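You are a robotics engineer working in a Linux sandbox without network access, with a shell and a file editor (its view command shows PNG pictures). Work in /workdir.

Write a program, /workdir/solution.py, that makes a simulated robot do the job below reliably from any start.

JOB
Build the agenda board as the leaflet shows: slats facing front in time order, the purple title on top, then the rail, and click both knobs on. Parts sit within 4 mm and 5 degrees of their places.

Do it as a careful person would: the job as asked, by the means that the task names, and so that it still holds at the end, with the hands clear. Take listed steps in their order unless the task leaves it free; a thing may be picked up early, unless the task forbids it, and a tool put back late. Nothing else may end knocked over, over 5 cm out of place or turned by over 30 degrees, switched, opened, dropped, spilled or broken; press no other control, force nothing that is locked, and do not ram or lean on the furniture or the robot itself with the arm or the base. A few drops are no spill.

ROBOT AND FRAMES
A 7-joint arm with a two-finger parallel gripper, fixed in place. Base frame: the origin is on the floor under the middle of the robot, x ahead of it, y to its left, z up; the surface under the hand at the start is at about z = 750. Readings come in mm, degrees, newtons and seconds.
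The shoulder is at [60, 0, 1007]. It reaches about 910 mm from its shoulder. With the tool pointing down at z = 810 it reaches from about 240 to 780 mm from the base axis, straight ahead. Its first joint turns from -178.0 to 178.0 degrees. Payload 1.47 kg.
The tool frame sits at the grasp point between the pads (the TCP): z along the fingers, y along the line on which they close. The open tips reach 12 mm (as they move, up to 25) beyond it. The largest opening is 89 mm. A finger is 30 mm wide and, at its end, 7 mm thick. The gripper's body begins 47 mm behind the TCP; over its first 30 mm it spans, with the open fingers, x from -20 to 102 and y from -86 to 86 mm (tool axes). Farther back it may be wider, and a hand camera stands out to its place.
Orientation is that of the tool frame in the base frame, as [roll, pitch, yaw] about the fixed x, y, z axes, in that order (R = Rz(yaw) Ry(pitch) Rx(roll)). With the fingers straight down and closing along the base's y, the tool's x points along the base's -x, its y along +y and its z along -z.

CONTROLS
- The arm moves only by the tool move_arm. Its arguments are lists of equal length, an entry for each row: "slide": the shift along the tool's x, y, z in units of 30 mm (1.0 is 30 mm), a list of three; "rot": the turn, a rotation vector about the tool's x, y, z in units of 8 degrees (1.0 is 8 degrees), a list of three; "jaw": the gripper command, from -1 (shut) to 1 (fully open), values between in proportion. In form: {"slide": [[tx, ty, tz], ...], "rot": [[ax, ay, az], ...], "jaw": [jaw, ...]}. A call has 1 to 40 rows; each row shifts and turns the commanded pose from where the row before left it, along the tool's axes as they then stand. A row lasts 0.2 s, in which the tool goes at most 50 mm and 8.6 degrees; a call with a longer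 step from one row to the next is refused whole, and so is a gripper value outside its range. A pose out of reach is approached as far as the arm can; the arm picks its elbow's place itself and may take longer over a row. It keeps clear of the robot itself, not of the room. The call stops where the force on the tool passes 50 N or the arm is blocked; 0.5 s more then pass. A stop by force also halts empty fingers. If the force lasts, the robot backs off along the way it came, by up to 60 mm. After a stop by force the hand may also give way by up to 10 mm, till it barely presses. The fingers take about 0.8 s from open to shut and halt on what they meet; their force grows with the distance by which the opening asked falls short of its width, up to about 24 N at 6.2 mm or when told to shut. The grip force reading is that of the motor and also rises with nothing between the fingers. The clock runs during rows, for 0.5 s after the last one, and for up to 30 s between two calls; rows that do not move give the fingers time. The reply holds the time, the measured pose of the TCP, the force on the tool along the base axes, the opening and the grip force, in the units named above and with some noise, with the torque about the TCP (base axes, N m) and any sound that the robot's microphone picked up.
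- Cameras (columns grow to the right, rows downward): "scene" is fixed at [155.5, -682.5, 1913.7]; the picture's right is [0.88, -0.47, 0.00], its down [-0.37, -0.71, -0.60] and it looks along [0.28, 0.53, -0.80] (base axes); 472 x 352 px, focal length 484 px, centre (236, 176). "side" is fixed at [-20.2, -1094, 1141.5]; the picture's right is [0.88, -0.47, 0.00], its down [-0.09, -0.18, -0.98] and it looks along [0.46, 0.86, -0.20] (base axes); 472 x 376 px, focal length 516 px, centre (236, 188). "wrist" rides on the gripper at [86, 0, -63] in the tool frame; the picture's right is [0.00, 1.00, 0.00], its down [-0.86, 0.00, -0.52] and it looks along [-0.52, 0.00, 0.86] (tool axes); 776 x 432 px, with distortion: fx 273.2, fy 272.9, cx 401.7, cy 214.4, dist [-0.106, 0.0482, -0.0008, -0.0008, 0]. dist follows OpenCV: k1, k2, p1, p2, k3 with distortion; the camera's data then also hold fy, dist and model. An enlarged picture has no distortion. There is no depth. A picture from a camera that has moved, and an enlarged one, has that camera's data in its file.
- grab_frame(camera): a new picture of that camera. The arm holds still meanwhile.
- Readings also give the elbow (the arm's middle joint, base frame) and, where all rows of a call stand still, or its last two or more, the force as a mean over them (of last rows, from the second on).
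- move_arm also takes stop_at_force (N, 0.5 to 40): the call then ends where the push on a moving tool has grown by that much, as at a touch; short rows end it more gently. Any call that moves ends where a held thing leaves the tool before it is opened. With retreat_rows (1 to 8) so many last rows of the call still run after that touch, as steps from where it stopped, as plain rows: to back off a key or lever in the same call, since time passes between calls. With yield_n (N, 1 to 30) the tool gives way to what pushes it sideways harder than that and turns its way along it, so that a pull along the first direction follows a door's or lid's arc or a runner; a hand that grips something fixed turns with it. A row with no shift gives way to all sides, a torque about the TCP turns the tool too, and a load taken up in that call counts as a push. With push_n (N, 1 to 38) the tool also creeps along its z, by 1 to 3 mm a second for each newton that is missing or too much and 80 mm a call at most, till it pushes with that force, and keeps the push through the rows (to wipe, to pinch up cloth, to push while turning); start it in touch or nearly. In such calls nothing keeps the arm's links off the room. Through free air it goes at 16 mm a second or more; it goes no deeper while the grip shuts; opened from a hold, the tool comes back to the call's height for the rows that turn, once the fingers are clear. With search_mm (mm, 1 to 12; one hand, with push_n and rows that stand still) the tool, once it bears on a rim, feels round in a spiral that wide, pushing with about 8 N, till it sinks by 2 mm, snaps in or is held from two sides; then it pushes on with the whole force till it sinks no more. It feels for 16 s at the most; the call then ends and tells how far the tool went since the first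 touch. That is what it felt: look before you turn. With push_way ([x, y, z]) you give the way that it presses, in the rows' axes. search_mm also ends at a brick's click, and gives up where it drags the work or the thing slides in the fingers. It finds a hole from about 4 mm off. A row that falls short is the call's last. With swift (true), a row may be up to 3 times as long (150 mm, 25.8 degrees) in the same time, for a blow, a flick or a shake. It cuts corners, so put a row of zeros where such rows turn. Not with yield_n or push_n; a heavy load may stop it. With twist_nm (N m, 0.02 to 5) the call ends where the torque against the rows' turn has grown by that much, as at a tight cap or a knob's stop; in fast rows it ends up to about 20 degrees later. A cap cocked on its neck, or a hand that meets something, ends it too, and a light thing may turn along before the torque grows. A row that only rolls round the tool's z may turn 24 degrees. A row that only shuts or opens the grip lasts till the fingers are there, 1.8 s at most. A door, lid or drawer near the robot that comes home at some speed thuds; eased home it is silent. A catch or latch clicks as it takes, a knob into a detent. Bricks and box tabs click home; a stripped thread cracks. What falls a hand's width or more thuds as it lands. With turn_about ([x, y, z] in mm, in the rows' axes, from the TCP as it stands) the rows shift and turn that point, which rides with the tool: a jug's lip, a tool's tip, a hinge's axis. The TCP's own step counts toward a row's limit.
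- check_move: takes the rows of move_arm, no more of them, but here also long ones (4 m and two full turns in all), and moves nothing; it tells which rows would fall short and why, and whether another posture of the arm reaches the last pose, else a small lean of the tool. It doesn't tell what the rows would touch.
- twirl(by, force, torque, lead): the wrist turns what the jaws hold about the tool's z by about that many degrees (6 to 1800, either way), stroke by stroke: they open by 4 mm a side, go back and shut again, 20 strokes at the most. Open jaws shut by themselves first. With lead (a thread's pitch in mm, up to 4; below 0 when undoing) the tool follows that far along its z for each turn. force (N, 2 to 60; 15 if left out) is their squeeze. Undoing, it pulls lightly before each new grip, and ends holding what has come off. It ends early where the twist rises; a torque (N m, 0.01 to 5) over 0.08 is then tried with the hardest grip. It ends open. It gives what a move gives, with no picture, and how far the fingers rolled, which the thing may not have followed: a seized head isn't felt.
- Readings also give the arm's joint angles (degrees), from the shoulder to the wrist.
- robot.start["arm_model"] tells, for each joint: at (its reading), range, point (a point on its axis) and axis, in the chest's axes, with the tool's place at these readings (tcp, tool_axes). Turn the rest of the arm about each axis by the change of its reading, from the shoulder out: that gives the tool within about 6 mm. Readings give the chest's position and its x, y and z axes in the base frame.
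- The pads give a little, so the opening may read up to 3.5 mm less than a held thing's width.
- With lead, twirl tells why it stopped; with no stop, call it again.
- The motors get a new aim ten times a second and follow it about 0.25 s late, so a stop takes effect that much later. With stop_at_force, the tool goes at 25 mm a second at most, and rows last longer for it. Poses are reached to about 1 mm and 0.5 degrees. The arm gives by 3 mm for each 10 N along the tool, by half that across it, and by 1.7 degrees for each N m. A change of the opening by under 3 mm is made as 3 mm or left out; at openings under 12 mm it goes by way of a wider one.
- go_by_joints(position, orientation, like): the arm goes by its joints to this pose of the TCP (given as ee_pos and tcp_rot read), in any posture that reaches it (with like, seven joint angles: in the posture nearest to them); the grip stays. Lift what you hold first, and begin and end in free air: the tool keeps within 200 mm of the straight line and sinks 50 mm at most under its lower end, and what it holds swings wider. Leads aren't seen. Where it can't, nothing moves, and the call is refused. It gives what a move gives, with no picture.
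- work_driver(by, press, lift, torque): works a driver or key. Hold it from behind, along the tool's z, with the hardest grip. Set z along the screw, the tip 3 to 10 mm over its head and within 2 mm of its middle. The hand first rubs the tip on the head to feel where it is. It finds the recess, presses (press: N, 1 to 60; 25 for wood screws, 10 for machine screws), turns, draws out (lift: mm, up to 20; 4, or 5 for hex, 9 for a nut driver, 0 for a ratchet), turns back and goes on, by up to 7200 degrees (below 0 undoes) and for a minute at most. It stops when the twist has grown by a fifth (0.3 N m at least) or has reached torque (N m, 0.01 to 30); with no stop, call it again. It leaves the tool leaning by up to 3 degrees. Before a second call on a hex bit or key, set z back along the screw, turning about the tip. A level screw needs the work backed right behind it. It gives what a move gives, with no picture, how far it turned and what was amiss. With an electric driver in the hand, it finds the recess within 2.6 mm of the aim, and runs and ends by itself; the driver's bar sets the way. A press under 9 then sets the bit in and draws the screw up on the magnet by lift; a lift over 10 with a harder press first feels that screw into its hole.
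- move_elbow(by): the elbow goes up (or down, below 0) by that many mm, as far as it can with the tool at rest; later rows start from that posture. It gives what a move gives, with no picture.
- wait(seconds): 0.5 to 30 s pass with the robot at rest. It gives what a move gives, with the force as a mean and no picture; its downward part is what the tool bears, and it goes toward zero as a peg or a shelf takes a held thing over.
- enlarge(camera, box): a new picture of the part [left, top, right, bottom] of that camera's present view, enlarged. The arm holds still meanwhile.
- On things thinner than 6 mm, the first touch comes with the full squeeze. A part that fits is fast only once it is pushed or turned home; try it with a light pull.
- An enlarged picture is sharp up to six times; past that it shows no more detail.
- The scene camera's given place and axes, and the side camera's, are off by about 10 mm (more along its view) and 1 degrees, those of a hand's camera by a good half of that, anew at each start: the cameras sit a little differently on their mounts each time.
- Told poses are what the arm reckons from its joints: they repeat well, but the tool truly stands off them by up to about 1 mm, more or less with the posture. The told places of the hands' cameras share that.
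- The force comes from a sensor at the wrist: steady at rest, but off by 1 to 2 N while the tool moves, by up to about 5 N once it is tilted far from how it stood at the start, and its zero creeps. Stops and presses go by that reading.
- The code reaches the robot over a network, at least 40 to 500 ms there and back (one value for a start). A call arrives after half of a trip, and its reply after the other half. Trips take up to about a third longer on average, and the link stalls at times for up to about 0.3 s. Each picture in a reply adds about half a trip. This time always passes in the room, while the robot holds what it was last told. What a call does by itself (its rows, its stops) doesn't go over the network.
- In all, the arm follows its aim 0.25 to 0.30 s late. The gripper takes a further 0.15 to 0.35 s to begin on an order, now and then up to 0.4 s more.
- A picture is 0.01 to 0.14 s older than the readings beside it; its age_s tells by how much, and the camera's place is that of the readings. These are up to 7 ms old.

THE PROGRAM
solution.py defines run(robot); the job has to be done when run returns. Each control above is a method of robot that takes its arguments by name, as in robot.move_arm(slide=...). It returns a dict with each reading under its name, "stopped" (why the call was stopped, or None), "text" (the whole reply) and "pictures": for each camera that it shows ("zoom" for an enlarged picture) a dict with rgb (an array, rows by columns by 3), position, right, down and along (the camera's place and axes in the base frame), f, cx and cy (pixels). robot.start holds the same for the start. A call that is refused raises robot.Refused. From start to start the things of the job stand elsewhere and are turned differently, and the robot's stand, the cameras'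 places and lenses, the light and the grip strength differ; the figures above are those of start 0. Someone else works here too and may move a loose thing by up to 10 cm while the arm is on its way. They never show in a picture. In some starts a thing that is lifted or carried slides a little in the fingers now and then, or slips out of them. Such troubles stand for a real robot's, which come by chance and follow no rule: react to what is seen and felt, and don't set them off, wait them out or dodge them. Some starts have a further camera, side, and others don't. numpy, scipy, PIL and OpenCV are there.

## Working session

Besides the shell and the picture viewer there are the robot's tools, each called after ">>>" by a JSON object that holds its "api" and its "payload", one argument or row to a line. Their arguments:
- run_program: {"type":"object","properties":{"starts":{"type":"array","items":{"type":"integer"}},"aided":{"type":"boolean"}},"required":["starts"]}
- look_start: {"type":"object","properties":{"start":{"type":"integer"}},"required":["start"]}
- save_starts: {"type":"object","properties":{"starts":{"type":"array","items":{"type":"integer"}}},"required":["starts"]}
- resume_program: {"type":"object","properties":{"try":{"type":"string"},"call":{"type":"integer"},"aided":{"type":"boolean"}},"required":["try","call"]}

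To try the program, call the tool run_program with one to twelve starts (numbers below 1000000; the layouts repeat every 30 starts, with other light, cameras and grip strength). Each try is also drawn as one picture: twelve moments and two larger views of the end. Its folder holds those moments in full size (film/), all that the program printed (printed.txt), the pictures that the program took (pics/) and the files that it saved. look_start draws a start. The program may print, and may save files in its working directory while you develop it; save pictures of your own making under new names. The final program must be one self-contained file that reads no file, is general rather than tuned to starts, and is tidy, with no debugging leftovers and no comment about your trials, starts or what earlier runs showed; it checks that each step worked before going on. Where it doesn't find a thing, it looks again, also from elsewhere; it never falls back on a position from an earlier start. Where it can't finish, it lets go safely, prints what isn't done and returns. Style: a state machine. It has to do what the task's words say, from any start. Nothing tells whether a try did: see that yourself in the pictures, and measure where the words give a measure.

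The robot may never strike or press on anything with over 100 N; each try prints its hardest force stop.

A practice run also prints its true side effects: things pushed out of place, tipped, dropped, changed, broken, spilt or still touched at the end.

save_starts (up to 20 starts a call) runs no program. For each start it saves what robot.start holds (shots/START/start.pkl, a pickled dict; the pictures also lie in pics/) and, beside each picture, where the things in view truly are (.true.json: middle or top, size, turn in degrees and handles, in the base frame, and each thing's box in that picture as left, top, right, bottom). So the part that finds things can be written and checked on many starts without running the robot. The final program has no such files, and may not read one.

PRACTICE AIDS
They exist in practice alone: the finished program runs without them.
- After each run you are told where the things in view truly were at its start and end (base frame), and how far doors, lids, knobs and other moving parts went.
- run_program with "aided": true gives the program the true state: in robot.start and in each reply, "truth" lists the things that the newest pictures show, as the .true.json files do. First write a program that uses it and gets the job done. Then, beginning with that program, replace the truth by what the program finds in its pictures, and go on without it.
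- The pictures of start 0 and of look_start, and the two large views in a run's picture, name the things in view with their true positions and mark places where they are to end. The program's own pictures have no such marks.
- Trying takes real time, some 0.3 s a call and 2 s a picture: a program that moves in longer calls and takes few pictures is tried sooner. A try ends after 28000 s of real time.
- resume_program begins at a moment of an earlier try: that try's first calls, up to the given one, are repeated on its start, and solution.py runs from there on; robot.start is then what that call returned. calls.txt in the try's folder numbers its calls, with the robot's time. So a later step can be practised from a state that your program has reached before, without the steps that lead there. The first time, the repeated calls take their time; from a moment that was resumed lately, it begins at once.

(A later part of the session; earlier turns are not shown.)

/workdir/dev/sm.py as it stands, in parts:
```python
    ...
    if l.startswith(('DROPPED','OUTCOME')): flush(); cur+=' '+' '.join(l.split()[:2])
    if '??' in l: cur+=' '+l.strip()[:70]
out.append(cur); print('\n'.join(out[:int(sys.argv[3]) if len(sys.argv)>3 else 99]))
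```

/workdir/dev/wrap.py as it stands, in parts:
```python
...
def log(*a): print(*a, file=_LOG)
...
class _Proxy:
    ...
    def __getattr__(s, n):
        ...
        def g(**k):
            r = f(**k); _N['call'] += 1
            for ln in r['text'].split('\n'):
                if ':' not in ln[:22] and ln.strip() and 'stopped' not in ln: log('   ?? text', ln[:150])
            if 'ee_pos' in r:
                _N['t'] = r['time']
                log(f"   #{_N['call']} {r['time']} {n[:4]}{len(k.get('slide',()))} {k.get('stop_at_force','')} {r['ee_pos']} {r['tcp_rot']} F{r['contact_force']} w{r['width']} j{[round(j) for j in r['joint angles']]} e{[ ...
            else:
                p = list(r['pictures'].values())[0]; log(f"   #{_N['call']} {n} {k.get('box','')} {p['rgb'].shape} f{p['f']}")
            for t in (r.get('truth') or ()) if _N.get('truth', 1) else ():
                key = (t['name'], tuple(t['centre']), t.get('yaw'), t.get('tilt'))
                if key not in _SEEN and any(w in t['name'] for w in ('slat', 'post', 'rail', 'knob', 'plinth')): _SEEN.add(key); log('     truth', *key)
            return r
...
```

```bash
cd /workdir; sed -n 305,526p src/g_builder.py
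```

```text
        pictures = []
        self.arm.set_opening(FULL_OPENING)
        for x, y in SURVEY_EYES[self.surveys % len(SURVEY_EYES)]:
            view = self.view(np.array([x, y, SURVEY_HEIGHT]), np.array([x + 110.0, y, TABLE]))
            if self.surveys or pictures:
                self.travel(view)
            else:
                self.arm.unfold(view)
            pictures.append(self.arm.wide_picture())
        self.plan_view = Survey(pictures, self.built(self.plinth))
        self.table_edge = max(self.plan_view.edge, self.table_edge if self.surveys else 0.0)
        self.surveys += 1
        if not self.plinth_seen:
            return State.STUDY
        self.spot_parts()
        return State.FIND

    def spotted(self, look, z, *patch):
        """The best few patches of that look that the arm can get to."""
        return [at for at in self.plan_view.spot(look, TABLE + z, *patch)
                if norm(at[:2, 3]) < FARTHEST][:3 + (look == "black")]

    def usual_leads(self, name):
        """Poses of the part as it is laid out, beside the plinth."""
        if name == "post":
            leads = [block @ level(yaw=turn) @ level(-BLOCK_SOCKET_X, 0, HOLDER_FLOOR)
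                     for block in self.spotted("wood", 30, 110, 60, 6, 12) for turn in (0, 180)]
        elif name == "rail":
            leads = [raised(at, REST_HEIGHT) for at in self.spotted("metal", 22, 248, 22, 5, 10)]
        elif name == "knob":
            leads = self.spotted("black", 15, 17, 17, 12, 14)
        else:
            leads = [raised(at, HOLDER_FLOOR) @ level(yaw=180 * (at[:2, 1] @ at[:2, 3] < 0))
                     for at in self.spotted(name, 27, 200, 6, 9, 10)]
        return [at for at in leads if (np.abs((inv(self.plinth) @ at)[:2, 3]) > PLINTH.high[:2]).any()]

    def stray_leads(self, name):
        """Poses in which the part may have come to rest after a fall."""
        near = self.left_at.get(name, self.plinth)
        if name == "post":
            leads = [*self.spotted("metal", POST_HEIGHT, 12, 12, 12, 14, near),
                     *[at @ LYING_POSTS[0] for at in self.spotted("metal", 20, 200, 20, 5, 10, near)]]
        elif name == "rail":
            leads = [raised(at, REST_HEIGHT) for at in self.spotted("metal", 14, 248, 22, 8, 10, near)]
        elif name == "knob":
            leads = self.spotted("black", 15, 17, 17, 12, 14, near)
        else:
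            leads = [*[raised(at, 17) for at in self.spotted(name, 18, 200, 14, 22, 10, near)],
                     raised(self.plinth, POST_TOP)]
        return [at for at in leads if difference(at, near)[0] < 600]

    def spot_parts(self):
        """Takes leads for the parts that are still needed from the newest survey."""
        for name in filter(self.needed, KINDS):
            known = [self.left_at[name]] if name in self.left_at else []
            strays = self.stray_leads(name) if name in self.astray else []
            self.leads[name], self.loose[name] = known + self.loose[name] + strays + self.usual_leads(name), []

    def circle_plinth(self, guess):
        """Pictures from all sides with the plinth's pose in each, as far as they show it."""
        pictures, sightings = [], []
        for side, turn in STUDY_VIEWS:
            eye = mapped(guess, (*side, EYE_HEIGHT + 10 - TABLE))
            self.travel(self.view(eye, guess[:3, 3], turn))
            span, spin = (28, 4) if sightings else (42, 20)
            picture = self.arm.close_picture(mapped(guess, PLINTH.corners), span + 7)
            at, support = locate([picture], PLINTH, guess, (span, span, 16, 0, 0, spin),
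                                 (20, 20, 12, 1, 1, 12), self.built(guess), tones=self.tones_of("dark"))
            if support < 0.6:
                break
            pictures, sightings = pictures + [picture], sightings + [at]
            guess = mean_level(sightings)
        return pictures, sightings

    def study(self):
        """Measures the plinth, tells its front by the lettering, and calibrates the camera."""
        begun = self.steps[0].done
        for guess in [self.plinth] * begun + self.spotted("dark", 22, 270, 110, 6, 14):
            pictures, sightings = self.circle_plinth(guess)
            if len(pictures) == len(STUDY_VIEWS):
                mount, plinth, support = calibrate(pictures, sightings, self.built(sightings[0]))
                if support > 0.7:
                    break
        else:
            raise Trouble("the plinth was not found")
        self.arm.mount = mount
        for picture in pictures + self.plan_view.pictures:
            picture.camera = picture.told @ mount
        ways = [plinth, plinth @ level(yaw=180)]
        if begun:
            self.plinth = max(ways, key=lambda way: way[:3, 0] @ self.plinth[:3, 0])
        else:
            self.plinth = max(ways, key=lambda way: max(
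                print_contrast(picture, way, 80, PLINTH.high[1], (4, 16)) for picture in pictures))
            self.steps = leaflet_steps(self.plinth)
        self.plinth_seen = True
        self.plan_view = Survey(self.plan_view.pictures, self.built(self.plinth))
        self.spot_parts()
        return State.FIND

    def find(self):
        """Measures the next part; of the posts both, since either may go first."""
        if self.arm.twisted:
            self.travel(NEUTRAL)
            self.arm.unfold(NEUTRAL)
        if self.kind is RAILS:
            self.measure_spread()
        name = self.step.name
        leads, loose = self.leads[name], self.loose[name]
        used = [self.plinth @ step.seat for step in self.steps if step.done and step.name == name]
        while leads and len(loose) < (self.needed(name) if name == "post" else 1):
            at = self.search(leads[0]) if name in self.astray else self.examine(leads[0])
            leads.pop(0)
            if at is not None and all(difference(at, other)[0] > 15 for other in loose + used):
                if self.kind is not KNOBS and self.offset(at) < 6:
                    return self.next_step()
                loose.append(at)
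        if not loose:
            if self.troubled is State.FIND:
                self.astray.add(name)
            raise Trouble(f"the {name} was not found")
        return State.PLAN

    # Moving a part

    def placing(self, grip, besides=None):
        """The part's pose in its place that suits the grasp best, and the strain there."""
        return easiest(self.kind, grip, self.seat, self.step.rise, self.obstacles(besides=besides))

    def prospects(self, besides=None):
        """Each grasp with the cost of bringing the part into its place from it, the cheapest
        first, and with whether that is done without grasping anew."""
        kind = self.kind
        costs = [self.placing(grip, besides)[1] for grip in kind.grasps]
        detour = REGRASP_COST + min(grip.cost + cost for grip, cost in zip(kind.grasps, costs))
        return sorted(((grip.cost + min(cost, detour), grip, cost < detour) for grip, cost
                       in itertools.zip_longest(kind.grasps + kind.fetching, costs, fillvalue=np.inf)),
                      key=lambda prospect: prospect[0])

    def clutter_around(self, at):
        """Boxes for what stands around the step's part, unless a holder gives it room."""
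        if self.kind is not KNOBS and self.step.name not in self.astray:
            return NOTHING
        view = Survey([*self.plan_view.pictures, self.arm.wide_picture()], self.built(self.plinth))
        return view.clutter(mapped(at, self.kind.shape.points[::3]))

    def best_move(self, at, prospects, clutter=NOTHING, least=np.inf):
        """The least cost of taking the step's part from that pose, and the move; None for the
        move if none costs less than `least`."""
        kind, obstacles, best = self.kind, self.obstacles(besides=at), None
        for onward, grip, direct in prospects:
            if onward + 0.5 < least:
                source, cost = easiest(kind, grip, grip.tipped(at), kind.lift, obstacles, clutter,
                                       self.failures)
                if onward + cost < least:
                    least = onward + cost
                    best = Move(grip, source @ inv(grip.tipped(UPRIGHT)), direct, clutter)
        return least, best

    def plan(self):
        """Chooses the part and the grasp, and whether it has to be grasped anew on the way."""
        _, self.move = min((self.best_move(at, self.prospects(at), self.clutter_around(at))
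                            for at in self.loose[self.step.name]), key=lambda option: option[0])
        return State.DRAG if self.move is None else State.PICK

    def best_drag(self, at):
        """The tool pose that touches the part's top, and the shift after which it is best grasped."""
        shape, prospects, clutter = self.kind.shape, self.prospects(at), self.clutter_around(at)
        obstacles, centre = self.obstacles(besides=at), shape.centre(at)
        length = (shape.high - shape.low).max()
        tops = mapped(raised(centre, shape.heights(at)[1] - centre[2, 3]),
                      [(share * length, 0, 0) for share in (0, 0.35, -0.35) if abs(share) * length < 100])
        tools = [aimed((0, 0, 0), heading, tilt) for heading in range(0, 360, 30) for tilt in (-20, 5, 25, 45)]
        touches = [pose(top - lowest_tip(tool)) @ tool for top in tops for tool in tools]
        touches = [touch for touch in touches if strain(touch[None], 0, obstacles) < np.inf]
        options = [(np.inf, None, None)]
        for distance, angle in itertools.product((60, 120), range(0, 360, 30)):
            way = np.array([pose(share * distance * toward(angle)) for share in (0, 0.25, 0.5, 0.75, 1)])
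            swept = way[1:, None] @ at @ shape.boxes
            if gaps(swept, obstacles).min() > 0 and self.plan_view.clearance((way @ centre)[-1:, :3, 3]) > 5:
                cost = (self.best_move(way[-1] @ at, prospects, clutter)[0] + distance / 30
                        - gaps(swept, clutter, 5.0).min())
                options += [(cost + strain(way @ touch, 0, obstacles, clutter), touch, way[-1])
                            for touch in touches if cost < np.inf]
        return min(options, key=lambda option: option[0])[1:]

    def drag(self):
        """Draws a part that no grasp gets at into the open, with the shut fingertips on its top."""
        arm, name = self.arm, self.step.name
        at, self.loose[name] = self.loose[name][0], []
        touch, shift = self.best_drag(at)
        if touch is None:
            raise Trouble(f"the {name} or its place is out of reach")
        arm.set_opening(0)
        self.travel(raised(touch, 30))
        self.clear_height = arm.aim[2, 3]
        if arm.slide(raised(touch, -20), step=3, stop_at_force=3):
            raise Trouble(f"the {name} is no longer there")
        pressed = raised(arm.aim, -1.5)
        arm.slide(pressed, shift @ pressed, step=5, stop_at_force=15)
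        arm.rise_to(self.clear_height)
        self.left_at[name] = shift @ at
        self.leads[name][:0] = [shift @ at, at]
        self.astray.add(name)
        self.setbacks += 1
        return self.next_try()

    def pick(self):
        """Makes sure from close by that the part is still there, grips it and lifts it."""
        arm, kind, name, move, grip = self.arm, self.kind, self.step.name, self.move, self.move.grasp
        goal, hand = grip.tipped(move.source) @ grip.frame, [*HAND_BODY, *finger_boxes(grip.opening)]
        lift = max(headroom(goal @ hand, move.clutter, kind.lift),
                   headroom(move.source @ kind.shape.boxes, self.things(besides=move.source), kind.lift))
        arm.set_opening(grip.opening)
        if arm.elbow_drift > 20 and gaps(arm_boxes(goal[None]), self.things(), 60.0)[0] < 60:
            arm.unfold(arm.aim)
        self.travel(within_reach(withdrawn(goal, max(grip.hover, lift))))
        self.clear_height = arm.aim[2, 3]
        source = self.measure(arm.close_picture(self.in_front(move.source), 10), move.source)
        if source is None:
            raise Trouble(f"the {name} is no longer there")
        move.source, goal = source, grip.tipped(source) @ grip.frame
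```

```bash
cd /workdir; cat src/d_motion.py src/e_arm.py
```

```text
# --------------------------------------------------------------------------------- reach

SHOULDER = np.array([60.0, 0.0, 1007.0])
UPPER_ARM, FOREARM, ELBOW_OFFSET, WRIST_OFFSET, HAND_LENGTH = 297.6, 351.1, 77.5, 76.0, 247.0
LEAST_STRETCH, MOST_STRETCH, MOST_ROLL = 190.0, 641.0, 163.0
FULL_OPENING, FINGER_REACH = 89.0, 25.0
DOWN = rolled(180)
HAND_BODY = np.array([box((-30, 30), (-52, 52), (-100, -47)), box((-38, 38), (-52, 52), (-154, -100)),
                      box((-56, -33), (-17, 17), (-122, -84)), box((-38, 38), (-38, 38), (-200, -154)),
                      pose((92.7, 0, -74), (0, -31, 0)) @ box((-14, 14), (-22, 22), (-14, 14)),
                      pose((65, 0, -105), (0, -42, 0)) @ box((-36, 36), (-15, 15), (-7, 7))])


def finger_boxes(opening):
    """The fingers and their links in the tool frame; the tips draw back as they open."""
    half = opening / 2
    tip = FINGER_REACH - 13 * (opening / FULL_OPENING) ** 2
    sections = [((half, half + 9), (tip - 12, tip)), ((half, half + 13), (tip - 40, tip - 12)),
                ((0.6 * half + 4, half + 28), (-36, tip - 40)), ((8, 0.7 * half + 55), (-57, -32))]
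    return np.array([box((-15, 15), side * np.array(ys), zs) for ys, zs in sections for side in (1, -1)])


def aimed(position, heading, tilt):
    """The tool pointing down with its camera toward `heading`, then tilted that way."""
    return level(*position, heading) @ DOWN @ pitched(tilt)


def heading_of(tool):
    return bearing((tool[0, 0] - tool[1, 1], tool[1, 0] + tool[0, 1]))


def on_its_side(tool):
    """Whether one finger is above the other."""
    return abs(tool[2, 1]) > 0.7


def withdrawn(tool, distance):
    """The tool drawn off a part: upward, unless a finger is under the part."""
    return tool @ level(z=-1.3 * distance) if on_its_side(tool) else raised(tool, distance)


def azimuth(point):
    return bearing(point - SHOULDER)


def stretch(tools):
    """The least distance from shoulder to wrist with which the tool poses are reached."""
    axis = tools[..., :3, 2]
    back = SHOULDER - tools[..., :3, 3] + HAND_LENGTH * axis
    return norm(back - WRIST_OFFSET * across(back, axis), axis=-1)


def posture(tools):
    """With the elbow up: the wrist, the elbow, the way from the tool's axis to the wrist, and the
    way from there along the forearm."""
    axis = tools[..., :3, 2]
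    top = tools[..., :3, 3] - HAND_LENGTH * axis
    forearm_end = SHOULDER
    for _ in range(3):
        offset = across(forearm_end - top, axis)
        wrist = top + WRIST_OFFSET * offset
        line, length = unit(wrist - SHOULDER), norm(wrist - SHOULDER, axis=-1, keepdims=True)
        foot = np.clip((length + (UPPER_ARM ** 2 - FOREARM ** 2) / length) / 2, -UPPER_ARM, UPPER_ARM)
        elbow = SHOULDER + foot * line + np.sqrt(UPPER_ARM ** 2 - foot ** 2) * across(UP, line)
        forearm_end = elbow + ELBOW_OFFSET * across(elbow - SHOULDER + UP, unit(wrist - elbow))
    return wrist, elbow, offset, unit(forearm_end - wrist)


def wrist_roll(tools):
    """The last joint's angle, which is zero with the camera facing away from the robot."""
    offset = posture(tools)[2]
    return np.degrees(np.arctan2((offset * tools[..., :3, 1]).sum(axis=-1),
                                 -(offset * tools[..., :3, 0]).sum(axis=-1)))


def spare_reach(tools):
    """How far the poses are from the arm's limits: mm of stretch or degrees of roll."""
    span = stretch(tools)
    return min(MOST_STRETCH - span.max(), span.min() - LEAST_STRETCH,
               MOST_ROLL - np.abs(wrist_roll(tools)).max())


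def within_reach(tools):
    """The poses, drawn toward or away from the robot as far as the arm's stretch needs."""
    tools = tools.copy()
    for _ in range(6):
        span = stretch(tools)[..., None]
        outward = across(tools[..., :3, 3] - SHOULDER, UP)
        tools[..., :3, 3] += outward * (np.clip(span, LEAST_STRETCH, MOST_STRETCH) - span)
    return tools


def link_boxes(start, end, upward, width, height, overhang):
    along = unit(end - start)
    upward = across(upward, along)
    length = norm(end - start, axis=-1, keepdims=True) / 2 + overhang
    boxes = np.tile(np.eye(4), (len(along), 1, 1))
    boxes[:, :3] = np.stack([along * length, np.cross(upward, along) * width, upward * height,
                             (start + end) / 2], axis=-1)
    return boxes


def arm_boxes(tools):
    """For each tool pose the boxes of the links. The forearm swings out to one side of the wrist."""
    wrist, elbow, offset, forearm = posture(tools)
    side = np.cross(offset, tools[:, :3, 2])
    bulge = wrist + 50 * side
    return np.stack([link_boxes(wrist - WRIST_OFFSET * offset, wrist, tools[:, :3, 2], 55, 47, 40),
                     link_boxes(bulge, bulge + 105 * forearm, np.cross(side, forearm), 60, 48, 42),
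                     link_boxes(wrist, elbow, UP, 58, 48, 0),
                     link_boxes(elbow, SHOULDER, UP, 65, 55, 0)], axis=1)


def body_boxes(tools, carried):
    """For each tool pose the boxes of arm and hand; `carried` adds boxes in the tool frame."""
    return np.concatenate([tools[:, None] @ np.concatenate([HAND_BODY, carried]), arm_boxes(tools)], axis=1)


def line_between(start, goal, step, turn_step, unwind=False):
    """Poses after `start` up to `goal`. With `unwind` the tool turns about the vertical the
    way round that keeps the last joint off its stop, else the short way."""
    turn = 0.0
    if unwind:
        wanted = azimuth(goal[:3, 3]) - azimuth(start[:3, 3]) - wrist_roll(goal) + wrist_roll(start)
        turn = wanted + wrapped(heading_of(goal) - heading_of(start) - wanted)
    lean = turn_of(inv(start) @ level(yaw=-turn) @ goal)
    way = goal[:3, 3] - start[:3, 3]
    count = int(max(norm(way) / step, (abs(turn) + norm(lean)) / turn_step)) + 1
    shares = np.arange(1, count + 1)[:, None] / count
    poses = np.tile(np.eye(4), (count, 1, 1))
    poses[:, :3, :3] = (Rotation.from_rotvec(shares * turn * UP, degrees=True).as_matrix()
                        @ start[:3, :3] @ Rotation.from_rotvec(shares * lean, degrees=True).as_matrix())
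    poses[:, :3, 3] = start[:3, 3] + shares * way
    return poses


def plan_route(start, goal, carried, obstacles, margin=18.0):
    """The shortest route by up to two waypoints that keeps clear of the obstacles, as legs of
    poses; None if there is none. Near a tight end, that end's own gap is enough. No detour
    leads toward the back of the table, where the leaflet stands."""
    ends = np.array([start, goal])
    end_gaps = gaps(body_boxes(ends, carried), obstacles)

    def leg(first, last):
        poses = within_reach(line_between(first, last, 20.0, 4.0, unwind=True))
        poses[-1] = last
        away = norm(poses[:, None, :3, 3] - ends[:, :3, 3], axis=-1)
        needed = np.minimum(margin, (end_gaps - 1 + 0.1 * away).min(axis=1))
        return poses if (gaps(body_boxes(poses, carried), obstacles) >= needed).all() else None

    shifts = np.array([(0, 0, height) + side * toward(90 + angle) for height in (0, 50, 110, 220)
                       for side, count in ((0, 1), (70, 5), (170, 5))
                       for angle in np.arange(count) * 45.0])
    options = [np.array([end, *within_reach(np.array([pose(shift) @ end for shift in shifts[1:]]))])
               for end in ends]
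    leaving = functools.cache(lambda k: leg(start, options[0][k]))
    arriving = functools.cache(lambda k: leg(options[1][k], goal))
    detours = norm(shifts * (1.5, 1.5, 1), axis=1)
    lengths = (detours[:, None] + detours
               + norm(options[0][:, None, :3, 3] - options[1][:, :3, 3], axis=-1))
    tried = 0
    for out, back in zip(*np.unravel_index(np.argsort(lengths, axis=None), lengths.shape)):
        if (out and leaving(out) is None) or (back and arriving(back) is None):
            continue
        middle = leg(options[0][out], options[1][back])
        if middle is not None:
            return [leaving(out)] * bool(out) + [middle] + [arriving(back)] * bool(back)
        tried += 1
        if tried > 1500:
            break
    return None


# ----------------------------------------------------------------------------------- arm

class Trouble(Exception):
    """A step did not work."""


class Arm:
    """The robot's controls in terms of poses: `tool` is where the tool is, `aim` where it was sent."""

    def __init__(self, robot):
        self.robot = robot
        self.sounds = ""
        self.bias = np.eye(4)                          # the steady error of the pose readings
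        self._note(robot.start)
        self.aim, self.opening = self.tool, FULL_OPENING
        self.mount = np.eye(4)
        self.wide_angle = Picture(robot.start["pictures"]["wrist"], self.mount)
        self.lens = inv(self.tool) @ self.wide_angle.told
        self.pairs = [(self.reading, self.wide_angle.told)]

    def _note(self, reply):
        self.reading = np.eye(4)
        self.reading[:3, :3] = Rotation.from_euler("xyz", reply["tcp_rot"], degrees=True).as_matrix()
        self.tool = pose(reply["ee_pos"]) @ self.bias @ self.reading
        self.reading[:3, 3] = reply["ee_pos"]
        self.width, self.elbow = reply["width"], np.array(reply["elbow"])
        self.twisted = abs(reply["joint angles"][2]) > 60
        self.sounds += str(reply.get("heard", ""))

    @property
    def elbow_drift(self):
        """How far the elbow has swung from the place for which routes are planned."""
        return norm(self.elbow - posture(self.tool)[1])

    def follow(self, poses, **options):
        """Sends the tool through the poses, one a row; false if it was stopped on the way."""
        for first in range(0, len(poses), 40):
            rows = np.array(poses[first:first + 40])
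            steps = inv(np.array([self.aim, *rows[:-1]])) @ rows
            reply = self.robot.move_arm(slide=(steps[:, :3, 3] / 30).tolist(),
                                        rot=[(turn_of(step) / 8).tolist() for step in steps],
                                        jaw=[2 * self.opening / FULL_OPENING - 1] * len(rows), **options)
            self._note(reply)
            if reply["stopped"] or "leant on" in reply["text"]:
                way = np.vstack([line_between(start, goal, 0.25, 0.25)
                                 for start, goal in zip([self.aim, *rows], rows)])
                marks = np.array([(0, 0, 0, 1), (100, 0, 0, 1), (0, 100, 0, 1)]).T
                self.aim = way[norm((way - self.tool) @ marks, axis=(1, 2)).argmin()]
                return False
            self.aim = rows[-1]
        return True

    def slide(self, *goals, step=40.0, **options):
        """Goes in straight lines through the goals, `step` mm a row."""
        return self.follow([row for start, goal in zip([self.aim, *goals], goals)
                            for row in line_between(start, goal, step, min(8.0, step))], **options)

    def settle(self, goal, focus=(0, 0, 0)):
        """Shifts the aim until the tool's point `focus` stands where `goal` puts it. The arm
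        turns in steps of half a degree, so only shifts can do that."""
        for gain in (1.0, 0.6):
            error = mapped(goal, focus) - mapped(self.tool, focus)
            if norm(error) < 0.85:
                break
            self.follow([pose(gain * error) @ self.aim] * 2)

    def travel(self, goal, obstacles, load=NOTHING):
        """Goes to the goal on a free route, with the boxes `load` in the hand."""
        legs = plan_route(self.aim, goal, np.concatenate([finger_boxes(self.width), load]), obstacles)
        if legs is None:
            raise Trouble("there is no free route")
        for poses in legs:
            if not self.slide(*poses[::-2][::-1], step=48.0):
                raise Trouble("the arm was stopped on its way")
        if self.elbow_drift > 90:
            self._note(self.robot.move_elbow(by=200))
        if difference(self.tool, goal)[0] > 2.5:
            self.follow([self.aim] * 3)
        if difference(self.tool, goal)[0] > 3:
            self.aim = self.tool
            self.slide(goal, step=10)
        error = (self.tool - goal)[:3, 3]
        self.aim = pose(error * (1.0 if norm(error) > 3 else 0.3)) @ self.aim
        if norm(error) > 8:
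            raise Trouble("the arm fell short")

    def rise_to(self, height):
        if height > self.aim[2, 3] + 1:
            self.slide(within_reach(raised(self.aim, height - self.aim[2, 3])), step=20)

    def leave(self, height):
        """Takes the open fingers off a part and up to that height."""
        if on_its_side(self.aim):
            self.slide(withdrawn(self.aim, 35), step=10)
        self.rise_to(height)

    def unfold(self, goal):
        """Rises and goes by the joints to the goal, so that the elbow is up."""
        self.rise_to(goal[2, 3])
        self._note(self.robot.go_by_joints(
            position=goal[:3, 3].tolist(),
            orientation=Rotation.from_matrix(goal[:3, :3]).as_euler("xyz", degrees=True).tolist(),
            like=[azimuth(goal[:3, 3]), -20, 0, 110, 0, 60, float(wrist_roll(goal))]))
        self.aim = goal

    def set_opening(self, opening):
        if opening != self.opening:
            self.opening = opening
            self.follow([self.aim])

    def _reconcile(self):
        """Fits the camera's place on the tool and the bias of the readings to all the pairs of a
        reading and a camera pose so far, so that both tell the same place of the tool."""
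        errors = [inv(reading) @ camera @ inv(self.lens) for reading, camera in self.pairs]
        terms = [np.c_[np.eye(3), reading[:3, :3].T] for reading, _ in self.pairs]
        values = [np.c_[error[:3, 3], turn_of(error)] for error in errors]
        fit = np.linalg.lstsq(np.vstack([*terms, 0.6 * np.eye(6)[3:]]),
                              np.vstack([*values, np.zeros((3, 2))]), rcond=None)[0]
        self.lens, self.bias = pose(*fit[:3].T) @ self.lens, pose(*fit[3:].T)

    def _picture(self, data, margin=0.0):
        picture = Picture(data, self.mount)
        if difference(self.tool @ self.lens, picture.told)[0] < 2.5:
            self.pairs.append((self.reading, picture.told))
            self._reconcile()
        self.tool = picture.told @ inv(self.lens)
        picture.hand = list(self.tool @ grown([*finger_boxes(self.width), HAND_BODY[0]], margin))
        return picture

    def wide_picture(self):
        return self._picture(self.robot.grab_frame(camera="wrist")["pictures"]["wrist"], 6.0)

    def close_picture(self, points, margin):
        """An enlarged picture of the points, as far as they are in view, and `margin` mm around."""
        around = (points[:, None] + margin * np.vstack([np.eye(3), -np.eye(3)])).reshape(-1, 3)
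        pixels = self.wide_angle.project(mapped(inv(self.tool @ self.lens @ self.mount), around))
        size = self.wide_angle.size
        low, high = np.clip(pixels.min(axis=0), 0, size), np.clip(pixels.max(axis=0), 0, size)
        half = np.maximum(high - low, size / 6) / 2
        middle = np.clip((low + high) / 2, half, size - half)
        corners = np.rint([*middle - half, *middle + half]).astype(int).tolist()
        return self._picture(self.robot.enlarge(camera="wrist", box=corners)["pictures"]["zoom"])

    def overlook(self, eye, target, turn=0.0):
        """The tool pose that puts the camera at `eye`, or as near as it gets, looking at `target`;
        `turn` is the camera's heading relative to the way from the robot."""
        heading = azimuth(eye) + turn
        ahead = np.degrees(np.arctan2((target - eye) @ toward(heading), eye[2] - target[2]))
        tool = aimed((0, 0, 0), heading, np.clip(ahead + 18, 0, 45))
        tool[:3, 3] = eye - mapped(tool, self.lens[:3, 3])
        return within_reach(tool)
```

```bash
cd /workdir; cat src/f_grasps.py; cat dev/exp2.py dev/exp3.py
```

```text
# -------------------------------------------------------------------------------- grasps

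REGRASP_COST = 5.0


@dataclass(eq=False)
class Grasp:
    frame: np.ndarray       # the tool's pose in the part's frame
    stance: np.ndarray      # the part's pose in which the grasp comes from above
    onto: np.ndarray        # the stance into which the part can be turned in this grasp
    tilt: float             # the tool's tilt from straight down in that stance
    width: float            # the part's width between the fingers
    opening: float          # the opening with which the fingers come and go
    hover: float            # the rise of the tool at which the fingers are clear of the part
    cost: float
    feel: float = 0.0       # how much deeper the fingers go unless they touch the ground
    lean: float = 0.0       # the angle by which the closing fingers tip the part in its holder

    def tipped(self, at):
        """The pose that the part at `at` takes when the fingers have closed on it."""
        return at @ pose((0, 0, SLOT_DEPTH), (self.lean, 0, 0)) @ level(z=-SLOT_DEPTH)

    def misfit(self, at):
        """A cost for how far the part at `at` is from the stance that the grasp is meant for."""
        upright = 1.0 if on_its_side(at @ self.frame) else (at @ inv(self.stance))[2, 2]
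        return 10 * (1 - upright) if upright > 0.7 else np.inf


def lowest_tip(tool):
    """The lowest corner of the shut fingertips."""
    return min(mapped(tool, [(-15, 0, FINGER_REACH), (15, 0, FINGER_REACH)]), key=lambda tip: tip[2])


def grasp(shape, heading, tilt, offset, lowest, width, play, cost, stance=UPRIGHT, onto=UPRIGHT, **details):
    """A grasp `offset` mm toward the camera, with the fingers' lowest corner at height `lowest`
    and an opening that is by `play` wider than the part."""
    tool = aimed(offset * toward(heading), heading, tilt)
    frame = inv(stance) @ raised(tool, lowest - lowest_tip(tool)[2])
    hover = shape.heights(stance)[1] - lowest + 9
    return Grasp(frame, stance, onto, tilt, width, width + play, hover, cost, **details)


def slat_grasps(styles):
    """Grasps from either end. A slat has play in its slot, so a far one can be taken leaning."""
    return [grasp(SLAT, heading, tilt, offset, 3 + abs(lean) / 4, 5, 13 + abs(lean) / 4,
                  cost + (lean / 6) ** 2, lean=lean)
            for heading in (0, 180) for tilt, offset, cost in styles
            for lean in (0, 4, -4, 8, -8, 12, -12, 16, -16, 19, -19)]


def fallen_slat_grasps():
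    """Grasps in which a slat is laid on the posts' tops, where the fingers get at its faces."""
    by_edges = [grasp(SLAT, heading, tilt, offset, 4, 24, play, 2 * REGRASP_COST + cost + abs(offset) / 30,
                      stance, feel=8)
                for stance in FLAT_SLATS for heading in (0, 180) for offset in (0, 45, -45)
                for tilt, play, cost in ((0, 12, 0.5), (15, 12, 0), (30, 12, 1), (15, 7, 1))]
    return by_edges + [grasp(SLAT, heading, tilt, 8, 3, 5, 13, 2 * REGRASP_COST, UPENDED_SLAT)
                       for heading in (0, 180) for tilt in (10, 20, 35)]


def shifting_grasps(shape, stance, width, cost, headings=(0, 180)):
    """Grasps that only serve to lay a fallen part down in a better place."""
    return [grasp(shape, heading, tilt, 0, 2, width, 14, cost + tilt / 30, stance, stance)
            for heading in headings for tilt in (5, 20, 35)]


def fallen_post_grasps():
    """Grasps in which a lying post is stood up, or else laid down the better way round."""
    for stance, width in zip(LYING_POSTS, (18, 24, 18, 24)):
        for tilt, cost in ((-15, 0), (0, 0.5), (-30, 1)):
            yield grasp(POST, 0, tilt, -8, 1.5, width, 14, REGRASP_COST + cost, stance)
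        yield from shifting_grasps(POST, stance, width, 2 * REGRASP_COST)


def turning_grasps(stance, onto, cost):
    """Grasps that turn a knob from one stance onto another, just clear of the table in both."""
    turn = turn_of(stance @ inv(onto))[1]
    for (heading, sense), tilt in itertools.product(((0, 1), (180, -1)), range(-35, 66, 10)):
        if -35 <= tilt + sense * turn <= 65:
            yield min((grasp(KNOB, heading, tilt, offset, 2, 24.5, 14, cost, stance, onto)
                       for offset in range(-30, 31)),
                      key=lambda grip: abs(lowest_tip(onto @ grip.frame)[2] - 3))


def fallen_knob_grasps():
    """A knob on its head is first laid on its side, and stood up from there."""
    return [*turning_grasps(LYING_KNOB, UPRIGHT, REGRASP_COST),
            *shifting_grasps(KNOB, LYING_KNOB, 25, 2 * REGRASP_COST),
            *shifting_grasps(KNOB, LYING_KNOB, KNOB_HEIGHT, 2 * REGRASP_COST + 2, (90, 270)),
            *turning_grasps(TIPPED_KNOB, LYING_KNOB, 3 * REGRASP_COST),
            *turning_grasps(UPENDED_KNOB, LYING_KNOB, 3 * REGRASP_COST),
            *shifting_grasps(KNOB, UPENDED_KNOB, 25, 4 * REGRASP_COST)]


@dataclass(eq=False)
class Kind:
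    shape: Shape
    grasps: list            # the grasps in which the part can be put into its place
    fetching: list          # those that only serve to bring it to where it is grasped anew
    stances: list           # how it may lie after a fall, each with the span to be searched
    symmetries: tuple       # the turns about its upright axis under which it stays the same
    lift: float             # the rise that takes it clear of where it lay
    peek: tuple             # the shift (toward the camera, across, up) that bares its place
    play: tuple             # how far it may move between the pads: forward, down and tipping
    doubt: tuple            # how far a lead may be off: along, across and in its turn
    proof: float            # the support with which a picture has to confirm it


POSTS = Kind(
    POST,
    grasps=[grasp(POST, heading, tilt, 0, POST_HEIGHT - 38, width, 16, cost)
            for heading, width in ((0, 18), (90, 24), (180, 18), (270, 24))
            for tilt, cost in ((0, 0.5), (10, 0), (20, 0), (28, 0.5), (35, 1.5))],
    fetching=list(fallen_post_grasps()),
    stances=[*[(level(yaw=yaw), (30, 30, 6, 0, 0, 45)) for yaw in (0, 90, 180, 270)],
             *[(level(yaw=yaw) @ stance, (40, 18, 14, 12, 10, 7))
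               for stance in LYING_POSTS for yaw in (0, 180)]],
    symmetries=(0,), lift=39, peek=(-40, 0, 16), play=(10, 22, 12), doubt=(30, 30, 24), proof=0.62)
SLATS = Kind(
    SLAT,
    grasps=slat_grasps([(20, 8, 0), (25, 18, 1), (16, 2, 1.5)]),
    fetching=slat_grasps([(8, 0, 0.5), (30, 0, 0.3), (40, 0, 0.8), (30, -40, 1.2)]) + fallen_slat_grasps(),
    stances=[(SLAT.stance(rolled(angle)), (35, 22, 19, 22, 9, 7)) for angle in (0, 45, 90, 135)],
    symmetries=(0,), lift=34, peek=(0, 0, 0), play=(0, 22, 0), doubt=(50, 15, 7), proof=0.45)
RAILS = Kind(
    RAIL,
    grasps=[*[grasp(RAIL, 0, tilt, offset, -10, 22, 18, cost)
              for tilt, offset, cost in ((20, 30, 0), (30, 30, 1), (10, 42, 2))],
            *[grasp(RAIL, 0, tilt, offset, 3, 22, 14, cost, feel=5)
              for tilt, offset, cost in ((30, 12, 8), (20, 26, 8.5))]],
    fetching=[],
    stances=[(UPRIGHT, (30, 20, 15, 10, 7, 7))],
    symmetries=(0, 180), lift=32, peek=(0, 28, 0), play=(10, 14, 12), doubt=(25, 20, 7), proof=0.45)
KNOBS = Kind(
    KNOB,
    grasps=[grasp(KNOB, 0, tilt, 0, 2.5, 25, 17, cost)
            for tilt, cost in ((10, 0.5), (20, 0), (30, 1), (38, 3))],
    fetching=[*[grasp(KNOB, 0, tilt, -tilt / 4, 10, 25, 8, 0) for tilt in (0, 15, 30, 45, 55)],
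              *fallen_knob_grasps()],
    stances=[*[(stance, (22, 22, 2, 0, 0, 0)) for stance in (UPRIGHT, UPENDED_KNOB)],
             *[(level(yaw=yaw) @ stance, (22, 22, 2, 0, 0, 20))
               for stance in (LYING_KNOB, TIPPED_KNOB) for yaw in range(0, 360, 40)]],
    symmetries=tuple(range(0, 360, 15)), lift=45, peek=(-28, 0, 0), play=(0, 14, 0), doubt=(22, 22, 0),
    proof=0.55)
KINDS = {"post": POSTS, "rail": RAILS, "knob": KNOBS, **dict.fromkeys(SLAT_HUES, SLATS)}


def strain(tools, opening, obstacles, clutter=NOTHING):
    """A cost for tool poses near the arm's limits or near obstacles; infinite if impossible.
    Clutter is known only roughly, so it rules nothing out."""
    spare = spare_reach(tools)
    if spare < 0 or tools[0, 2, 2] > 0.1:
        return np.inf
    body = body_boxes(tools, finger_boxes(opening))
    gap = gaps(body, obstacles).min()
    if gap < 2.5:
        return np.inf
    outstretched = max(0.0, tools[0, :3, 2] @ toward(azimuth(tools[0, :3, 3])) - 0.75)
    squeeze = 12 - gaps(body, clutter, 12.0).min()
    return 30 / (spare + 6) + 20 * outstretched + 8 / gap + squeeze * (0.1 + 0.04 * squeeze)


def easiest(kind, grip, at, rise, obstacles, clutter=NOTHING, failures=NOTHING):
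    """Of the poses that are the same to the part as `at`, the one at which the arm has the least
    strain in that grasp, from there to `rise` away; and that strain. Tool poses near those of
    earlier failures count as strained."""
    def cost(frame):
        misfit, tool = grip.misfit(frame), frame @ grip.frame
        if misfit == np.inf:
            return misfit
        distances = np.linspace(0, max(rise, grip.hover), 2 + int(rise / 50))
        way = np.array([withdrawn(tool, distance) for distance in distances])
        return (misfit + strain(way, grip.opening, obstacles, clutter)
                + sum(8 * np.exp(-sum(difference(tool, failure)) / 30) for failure in failures))

    poses = [at @ level(yaw=turn) for turn in kind.symmetries]
    costs = [cost(frame) for frame in poses]
    return poses[np.argmin(costs)], min(costs)

# ======================= dev experiment: repeated drops (mode by plinth position) =======================
_X = dict(n=0, rng=None, other=None, t=None)
def _drop(self, tool, opening):
    self.travel(within_reach(tool))
    a = self.arm; side = toward(_X['rng'].uniform(0, 360)) * _X['rng'].uniform(0, _X['speed'])
    if self.kind is not KNOBS: side[:] = 0
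    rows = np.array([pose(k * side) @ a.aim for k in (1, 2, 3)])
    steps = inv(np.array([a.aim, *rows[:-1]])) @ rows
    a._note(a.robot.move_arm(slide=(steps[:, :3, 3] / 30).tolist(), rot=[[0, 0, 0]] * 3, jaw=[2 * (a.width + opening) / FULL_OPENING - 1] * 3))
    a.aim = rows[-1]; a.follow([a.aim] * 4); a.follow([a.aim] * 4)
    _X['n'] += 1; log('DROPPED', _X['n'], self.step.name, _fmt(a.tool @ self.held))
    self.setbacks, self.failures = 0, []
    raise Trouble("injected drop")
_carry = Builder.carry
_ls = leaflet_steps
def leaflet_steps(p):
    s = _ls(p); return s[10:11] + s[:10]
def _carry2(self):
    if _X['rng'] is None: _X.update(rng=np.random.default_rng(int(abs(self.plinth[0, 3] * 1000))), speed=25, other=self.leads['knob'][0][:2, 3])
    log('OUTCOME ok', _X['n']); rng = _X['rng']
    if _X['n'] >= 5: return State.FINISH
    for _ in range(2000):
        p = np.array([rng.uniform(420, 640), rng.uniform(-300, 200), TABLE + rng.uniform(90, 250)])
        if self.plan_view.clearance(p[None])[0] > 55: break
    _drop(self, aimed(p, azimuth(p) + rng.uniform(-60, 60), rng.uniform(-15, 55)), 12)
Builder.carry = _carry2
_find = Builder.find
def _find2(self):
    if _X['other'] is not None: self.leads['knob'][:] = [a for a in self.leads['knob'] if norm(a[:2, 3] - _X['other']) > 25]
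    return _find(self)
Builder.find = _find2

# ======================= dev experiment: repeated drops (mode by plinth position) =======================
_X = dict(n=0, rng=None, other=None, t=None)
def _drop(self, tool, opening):
    self.travel(within_reach(tool))
    a = self.arm; side = toward(_X['rng'].uniform(0, 360)) * _X['rng'].uniform(0, _X['speed'])
    if self.kind is not KNOBS: side[:] = 0
    rows = np.array([pose(k * side) @ a.aim for k in (1, 2, 3)])
    steps = inv(np.array([a.aim, *rows[:-1]])) @ rows
    a._note(a.robot.move_arm(slide=(steps[:, :3, 3] / 30).tolist(), rot=[[0, 0, 0]] * 3, jaw=[2 * (a.width + opening) / FULL_OPENING - 1] * 3))
    a.aim = rows[-1]; a.follow([a.aim] * 4); a.follow([a.aim] * 4)
    _X['n'] += 1; log('DROPPED', _X['n'], self.step.name, _fmt(a.tool @ self.held))
    self.setbacks, self.failures = 0, []
    raise Trouble("injected drop")
_carry = Builder.carry
def _carry2(self):
    if _X['rng'] is None: _X.update(rng=np.random.default_rng(int(abs(self.plinth[0, 3] * 1000))), speed=0, seen=set())
    rng, i = _X['rng'], self.steps.index(self.step)
    if i in _X['seen'] or self.step.name not in ('teal', 'yellow', 'red', 'rail'): return _carry(self)
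    _X['seen'].add(i)
    place = self.placing(self.move.grasp)[0]
    at = self.plinth @ level(rng.uniform(-60, 60), rng.choice((-1, 1)) * rng.uniform(15, 100), POST_TOP + 35, rng.normal(0, 15)) @ level(yaw=bearing((inv(self.plinth) @ place)[:3, 0]))
    _drop(self, at @ inv(self.held), 10)
Builder.carry = _carry2
_finish = Builder.finish
def _finish2(self):
    st = self.step
    if st is not None and self.held is None and st.name in SLAT_HUES:
        log('OUTCOME failed', st.name); print('failed', st.name)
        rest = [s for s in self.steps if not s.done and s.name in SLAT_HUES]
        for s, seat in zip(rest[1:], [s.seat for s in rest]): s.seat = seat
        self.steps.remove(st); self.setbacks, self.troubled, self.failures = 0, None, []
        self.arm.rise_to(1040)
        return State.FIND
    return _finish(self)
Builder.finish = _finish2
_ls = leaflet_steps
def leaflet_steps(p): return _ls(p)[:10]
```

```bash
cd /workdir/dev; python - <<'E'
s=open('wrap.py').read()
s=s.replace("""            for ln in r['text'].split('\\n'):
                if ':' not in ln[:22] and ln.strip() and 'stopped' not in ln: log('   ?? text', ln[:150])
""","""            for ln in r['text'].split('\\n'):
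                if 'leant' in ln or 'out of reach' in ln: log('   ?? text', ln[:150])
""")
open('wrap.py','w').write(s)
s=open('sm.py').read()
s=s.replace("if '??' in l: cur+=' '+l.strip()[:70]","if '??' in l and 'leant' in l: cur+=' LEANT'")
open('sm.py','w').write(s)
E
ls ../runs | tail -8; for r in ../runs/024*; do echo $r; python sm.py $(basename $r) DROPPED 14 | cut -c1-330; done
```

```text
021_start112
021_start113
022_start104
023_start0
024_start0
024_start3
024_start6
024_start7
../runs/024_start0
 DROPPED 1 surv find L118=0.86@612,44,775 t145 drag !the knob or its place is out of re!
 find L144=1.00@369,74,761 t82 !the knob was not found! surv find L370=0.51@663,-476,773 t145 !the knob was not found!
 surv find L719=0.64@740,-473,775 t145 !the knob was not found!
 surv find L852=0.95@370,81,776 t180 !the knob was not found!
 surv find L1055=0.49@664,-473,773 t145 !the knob was not found!
 surv find L1306=0.64@728,-472,775 t145 !the knob was not found!
 surv find L1488=0.94@369,67,761 t82 !the knob was not found!
 surv find L1685=0.52@661,-468,779 t145 !the knob was not found!
 surv find L2020=0.59@746,-473,775 t145 !the knob was not found! fini
../runs/024_start3
 DROPPED 1 surv find L056=0.78@403,180,776 t180 pick gaug set_ gaug
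 find L140=0.66@413,36,771 t145 pick !the hand did not get to the knob!
 find L151=0.75@413,27,761 t82 pick gaug set_ gaug find L191=0.79@459,78,747 t0 pick gaug OUTCOME ok DROPPED 2
 surv find L289=0.72@486,-87,761 t82 pick !the hand did not get to the knob!
 find L329=0.72@486,-85,761 t82 pick gaug set_ gaug find L371=0.85@421,119,751 t0 pick gaug OUTCOME ok DROPPED 3
 surv find L485=0.71@440,71,775 t145 pick gaug set_ gaug find L515=0.77@370,-172,759 t82 pick gaug set_ gaug
 find L560=0.67@618,-121,773 t180 pick gaug set_ gaug find !the arm fell short!
 find !the arm fell short! find !the arm fell short! find !the arm fell short!
 find !the arm fell short! find !the arm fell short! find !the arm fell short! fini
../runs/024_start6
 DROPPED 1 surv find L056=0.81@504,-1,777 t180 pick gaug set_ gaug
 find L102=0.76@453,-170,760 t82 pick gaug set_ gaug find L148=0.88@460,239,750 t0 pick gaug OUTCOME ok DROPPED 2
 surv find L251=0.68@536,-267,761 t82 pick !the hand did not get to the knob!
 find L419=0.74@536,-267,761 t82 pick gaug set_ gaug find L454=0.77@460,-120,750 t0 pick gaug OUTCOME ok DROPPED 3
 surv find L545=0.70@446,-102,758 t82 pick gaug set_ gaug find L696=0.83@525,16,775 t145 !the knob was not found!
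 surv find L890=0.93@541,22,761 t82 !the knob was not found! surv
 find L1189=0.76@542,11,761 t82 !the knob was not found! surv
 find L1439=0.90@676,226,761 t82 pick gaug set_ gaug find L1558=0.79@459,-121,750 t0 pick gaug OUTCOME ok DROPPED 4
 surv find L1648=0.73@629,73,776 t180 pick gaug set_ gaug find L1700=0.80@452,-169,760 t82 pick gaug set_ gaug
 find L1740=0.89@460,240,749 t0 pick gaug OUTCOME ok DROPPED 5
 surv find L1788=0.78@413,188,750 t0 pick gaug OUTCOME ok fini
../runs/024_start7
 DROPPED 1 surv find L065=0.83@586,-202,760 t82 pick gaug set_ gaug
 find L101=0.79@380,319,750 t0 pick gaug OUTCOME ok DROPPED 2
 surv find L206=0.80@321,-25,760 t82 pick gaug set_ gaug find !the arm fell short!
 find !the arm fell short! find !the arm fell short! find !the arm fell short!
 find !the arm fell short! find !the arm fell short! find !the arm fell short!
 find !the arm fell short! find !the arm fell short! fini
```

```bash
cd /workdir/runs; grep -v '?? text' 024_start7/log.txt | grep -n -A22 -m1 -B22 'fell short' | cut -c1-260; grep '?? text' 024_start7/log.txt | grep -i reach | sort | uniq -c | sort -rn | head -5
```

```text
478-   #107 380.1 move12  [380.6, 81.1, 839.0] [180.0, -5.2, -60.2] F[0.2, 0.5, 0.3] w24.4 j[-4, -16, 22, 156, 1, 37, 76] e[28, 22, 1302]  
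479-     truth black knob (380.0, 82.0, 823.0) 50.0 81
480-== GAUGE knob call 107 real 485
481-   #108 enlarge [352, 268, 481, 365] (436, 776, 3) f1158.5
482-  L233_KNOB sup 0.85 d [0.22 0.26 0.  ] r [-0.01  0.   -0.04] at [373.29  91.34 821.18] r[ -0.73  81.87 -60.87] 0.1s
483-   #109 382.6 move4 4 [380.4, 80.8, 824.6] [180.0, -5.2, -60.3] F[0.1, 0.6, 0.5] w24.4 j[-5, -13, 22, 157, 0, 34, 77] e[42, 22, 1303]  
484-     truth black knob (380.0, 82.0, 809.0) 50.0 81
485-   #110 385.7 move11 5 [380.3, 80.3, 777.6] [180.0, -5.2, -60.3] F[-0.6, 0.8, 2.0] w24.4 j[-8, -3, 24, 158, -9, 24, 85] e[94, 17, 1302]  stopped in row 11: the force on the tool changed by as much as was ask
486-     truth black knob (380.0, 81.0, 762.0) 45.0 83
487-   #111 387.2 move1  [380.6, 80.2, 777.7] [180.0, -5.2, -60.3] F[0.1, 0.4, 0.4] w39.3 j[-8, -3, 24, 158, -9, 24, 85] e[94, 17, 1302]  
488-     truth black knob (380.0, 81.0, 762.0) 46.0 82
489-   #112 388.6 move2  [380.2, 80.2, 813.8] [-179.9, -5.2, -60.3] F[-0.2, 0.4, 0.2] w39.3 j[-6, -11, 23, 158, -1, 32, 78] e[51, 22, 1304]  
490-== FIND knob call 112 real 493
491-   #113 390.6 move1  [380.6, 80.2, 813.9] [180.0, -5.2, -60.3] F[0.0, 0.7, 0.4] w88.8 j[-6, -11, 23, 158, -1, 32, 78] e[52, 21, 1304]  
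492-  route [array([ 493.,  162., 1072.])] 0.0s
493-   #114 393.7 move11  [492.9, 162.2, 1071.1] [180.0, 0.0, 20.5] F[0.1, 0.5, 0.4] w88.8 j[6, -3, 14, 104, 1, 80, -1] e[92, 16, 1303]  
494-   #115 enlarge [363, 180, 492, 252] (436, 776, 3) f1625.5
495-  route [array([ 164.,  -26., 1031.])] 0.0s
496-   #116 398.3 move10  [183.7, -14.9, 1033.0] [179.9, -38.9, -12.2] F[0.1, 0.5, 0.3] w88.8 j[61, -116, 13, 167, -26, 112, 56] e[-87, -245, 925]  
497-   #117 399.6 move0  [183.4, -14.6, 1033.2] [179.9, -38.9, -12.2] F[0.1, 0.5, 0.3] w88.8 j[69, -114, 14, 166, -28, 115, 61] e[-57, -264, 935]  
498-   #118 401.2 move3  [183.4, -14.7, 1033.1] [179.9, -38.9, -12.2] F[0.1, 0.5, 0.3] w88.8 j[68, -114, 14, 166, -28, 115, 61] e[-57, -264, 935]  
499-   #119 402.5 move3  [183.4, -14.7, 1033.1] [179.9, -38.9, -12.2] F[0.0, 0.5, 0.2] w88.8 j[68, -114, 14, 166, -28, 115, 61] e[-57, -264, 935]  
500:!! TROUBLE FIND the arm fell short
501-== RECOVER knob call 119 real 502
502-== FIND knob call 119 real 502
503-  route [array([ 493.,  162., 1072.])] 0.0s
504-   #120 405.4 move10  [488.7, 173.2, 1061.0] [-178.7, 2.3, 22.6] F[0.0, 0.2, 0.4] w88.8 j[124, -42, -74, 100, -38, 94, 30] e[207, -126, 1233]  
505-   #121 407.2 move0  [488.7, 172.8, 1060.9] [-178.8, 2.0, 22.5] F[0.0, 0.6, 0.0] w88.8 j[102, -8, -76, 103, -7, 81, 5] e[116, -19, 1299]  
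506-   #122 408.7 move3  [488.6, 173.0, 1060.9] [-178.8, 2.0, 22.5] F[0.0, 0.4, 0.3] w88.8 j[102, -8, -76, 103, -7, 81, 5] e[117, -19, 1299]  
507-   #123 410.0 move2  [493.8, 162.3, 1071.5] [-179.9, 0.1, 20.8] F[-0.3, 0.7, 0.6] w88.8 j[99, -12, -72, 103, -11, 81, 9] e[116, -34, 1297]  
508-   #124 enlarge [363, 180, 492, 252] (436, 776, 3) f1625.5
509-  route [array([ 164.,  -26., 1031.])] 0.0s
510-   #125 413.7 move10  [185.6, -15.7, 1032.4] [180.0, -38.6, -12.1] F[-0.1, 0.5, 0.5] w88.8 j[62, -116, 12, 167, -27, 112, 56] e[-84, -248, 927]  
511-   #126 415.1 move0  [185.4, -15.6, 1032.6] [-179.9, -38.6, -12.0] F[0.0, 0.7, 0.3] w88.8 j[69, -114, 13, 166, -29, 116, 61] e[-53, -266, 935]  
512-   #127 416.6 move3  [185.3, -15.7, 1032.7] [-179.8, -38.6, -12.1] F[-0.1, 0.5, 0.2] w88.8 j[69, -114, 13, 166, -29, 116, 61] e[-53, -266, 935]  
513-   #128 417.7 move3  [185.3, -15.7, 1032.7] [-179.8, -38.6, -12.1] F[-0.1, 0.4, 0.2] w88.8 j[69, -114, 13, 166, -29, 116, 61] e[-53, -266, 935]  
514-!! TROUBLE FIND the arm fell short
515-== RECOVER knob call 128 real 511
516-== FIND knob call 128 real 511
517-  route [array([ 493.,  162., 1072.])] 0.0s
518-   #129 420.8 move10  [487.4, 175.0, 1061.1] [-178.5, 1.8, 23.0] F[-0.2, 0.5, 0.3] w88.8 j[125, -45, -73, 100, -40, 95, 31] e[213, -132, 1225]  
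519-   #130 422.7 move0  [487.6, 174.4, 1060.7] [-178.4, 1.9, 23.0] F[-0.4, 0.4, 0.5] w88.8 j[96, -6, -71, 103, -4, 81, 3] e[111, -9, 1300]  
520-   #131 424.3 move3  [487.9, 174.5, 1060.8] [-178.5, 1.9, 22.9] F[-0.2, 0.5, 0.4] w88.8 j[96, -6, -71, 103, -4, 81, 3] e[111, -9, 1300]  
521-   #132 425.6 move2  [493.4, 162.5, 1072.1] [-179.9, 0.1, 20.7] F[0.1, 0.5, 0.2] w88.8 j[94, -10, -68, 103, -9, 81, 7] e[111, -25, 1299]  
522-   #133 enlarge [363, 179, 492, 251] (436, 776, 3) f1625.5
     19    ?? text out of reach, approached as far as the arm can: row 1
      5    ?? text out of reach, approached as far as the arm can: row 1 (row 1: the arm would meet the robot's body; short by 8.0 mm and 1.0 degrees)
      3    ?? text out of reach, approached as far as the arm can: row 1 (row 1: the arm would meet the robot's body; short by 7.0 mm and 1.0 degrees)
      2    ?? text out of reach, approached as far as the arm can: row 10 (row 10: the arm would meet the robot's body; short by 24.0 mm and 3.0 degrees)
      2    ?? text out of reach, approached as far as the arm can: row 10 (row 10: the arm would meet the robot's body; short by 23.0 mm and 3.0 degrees)
```

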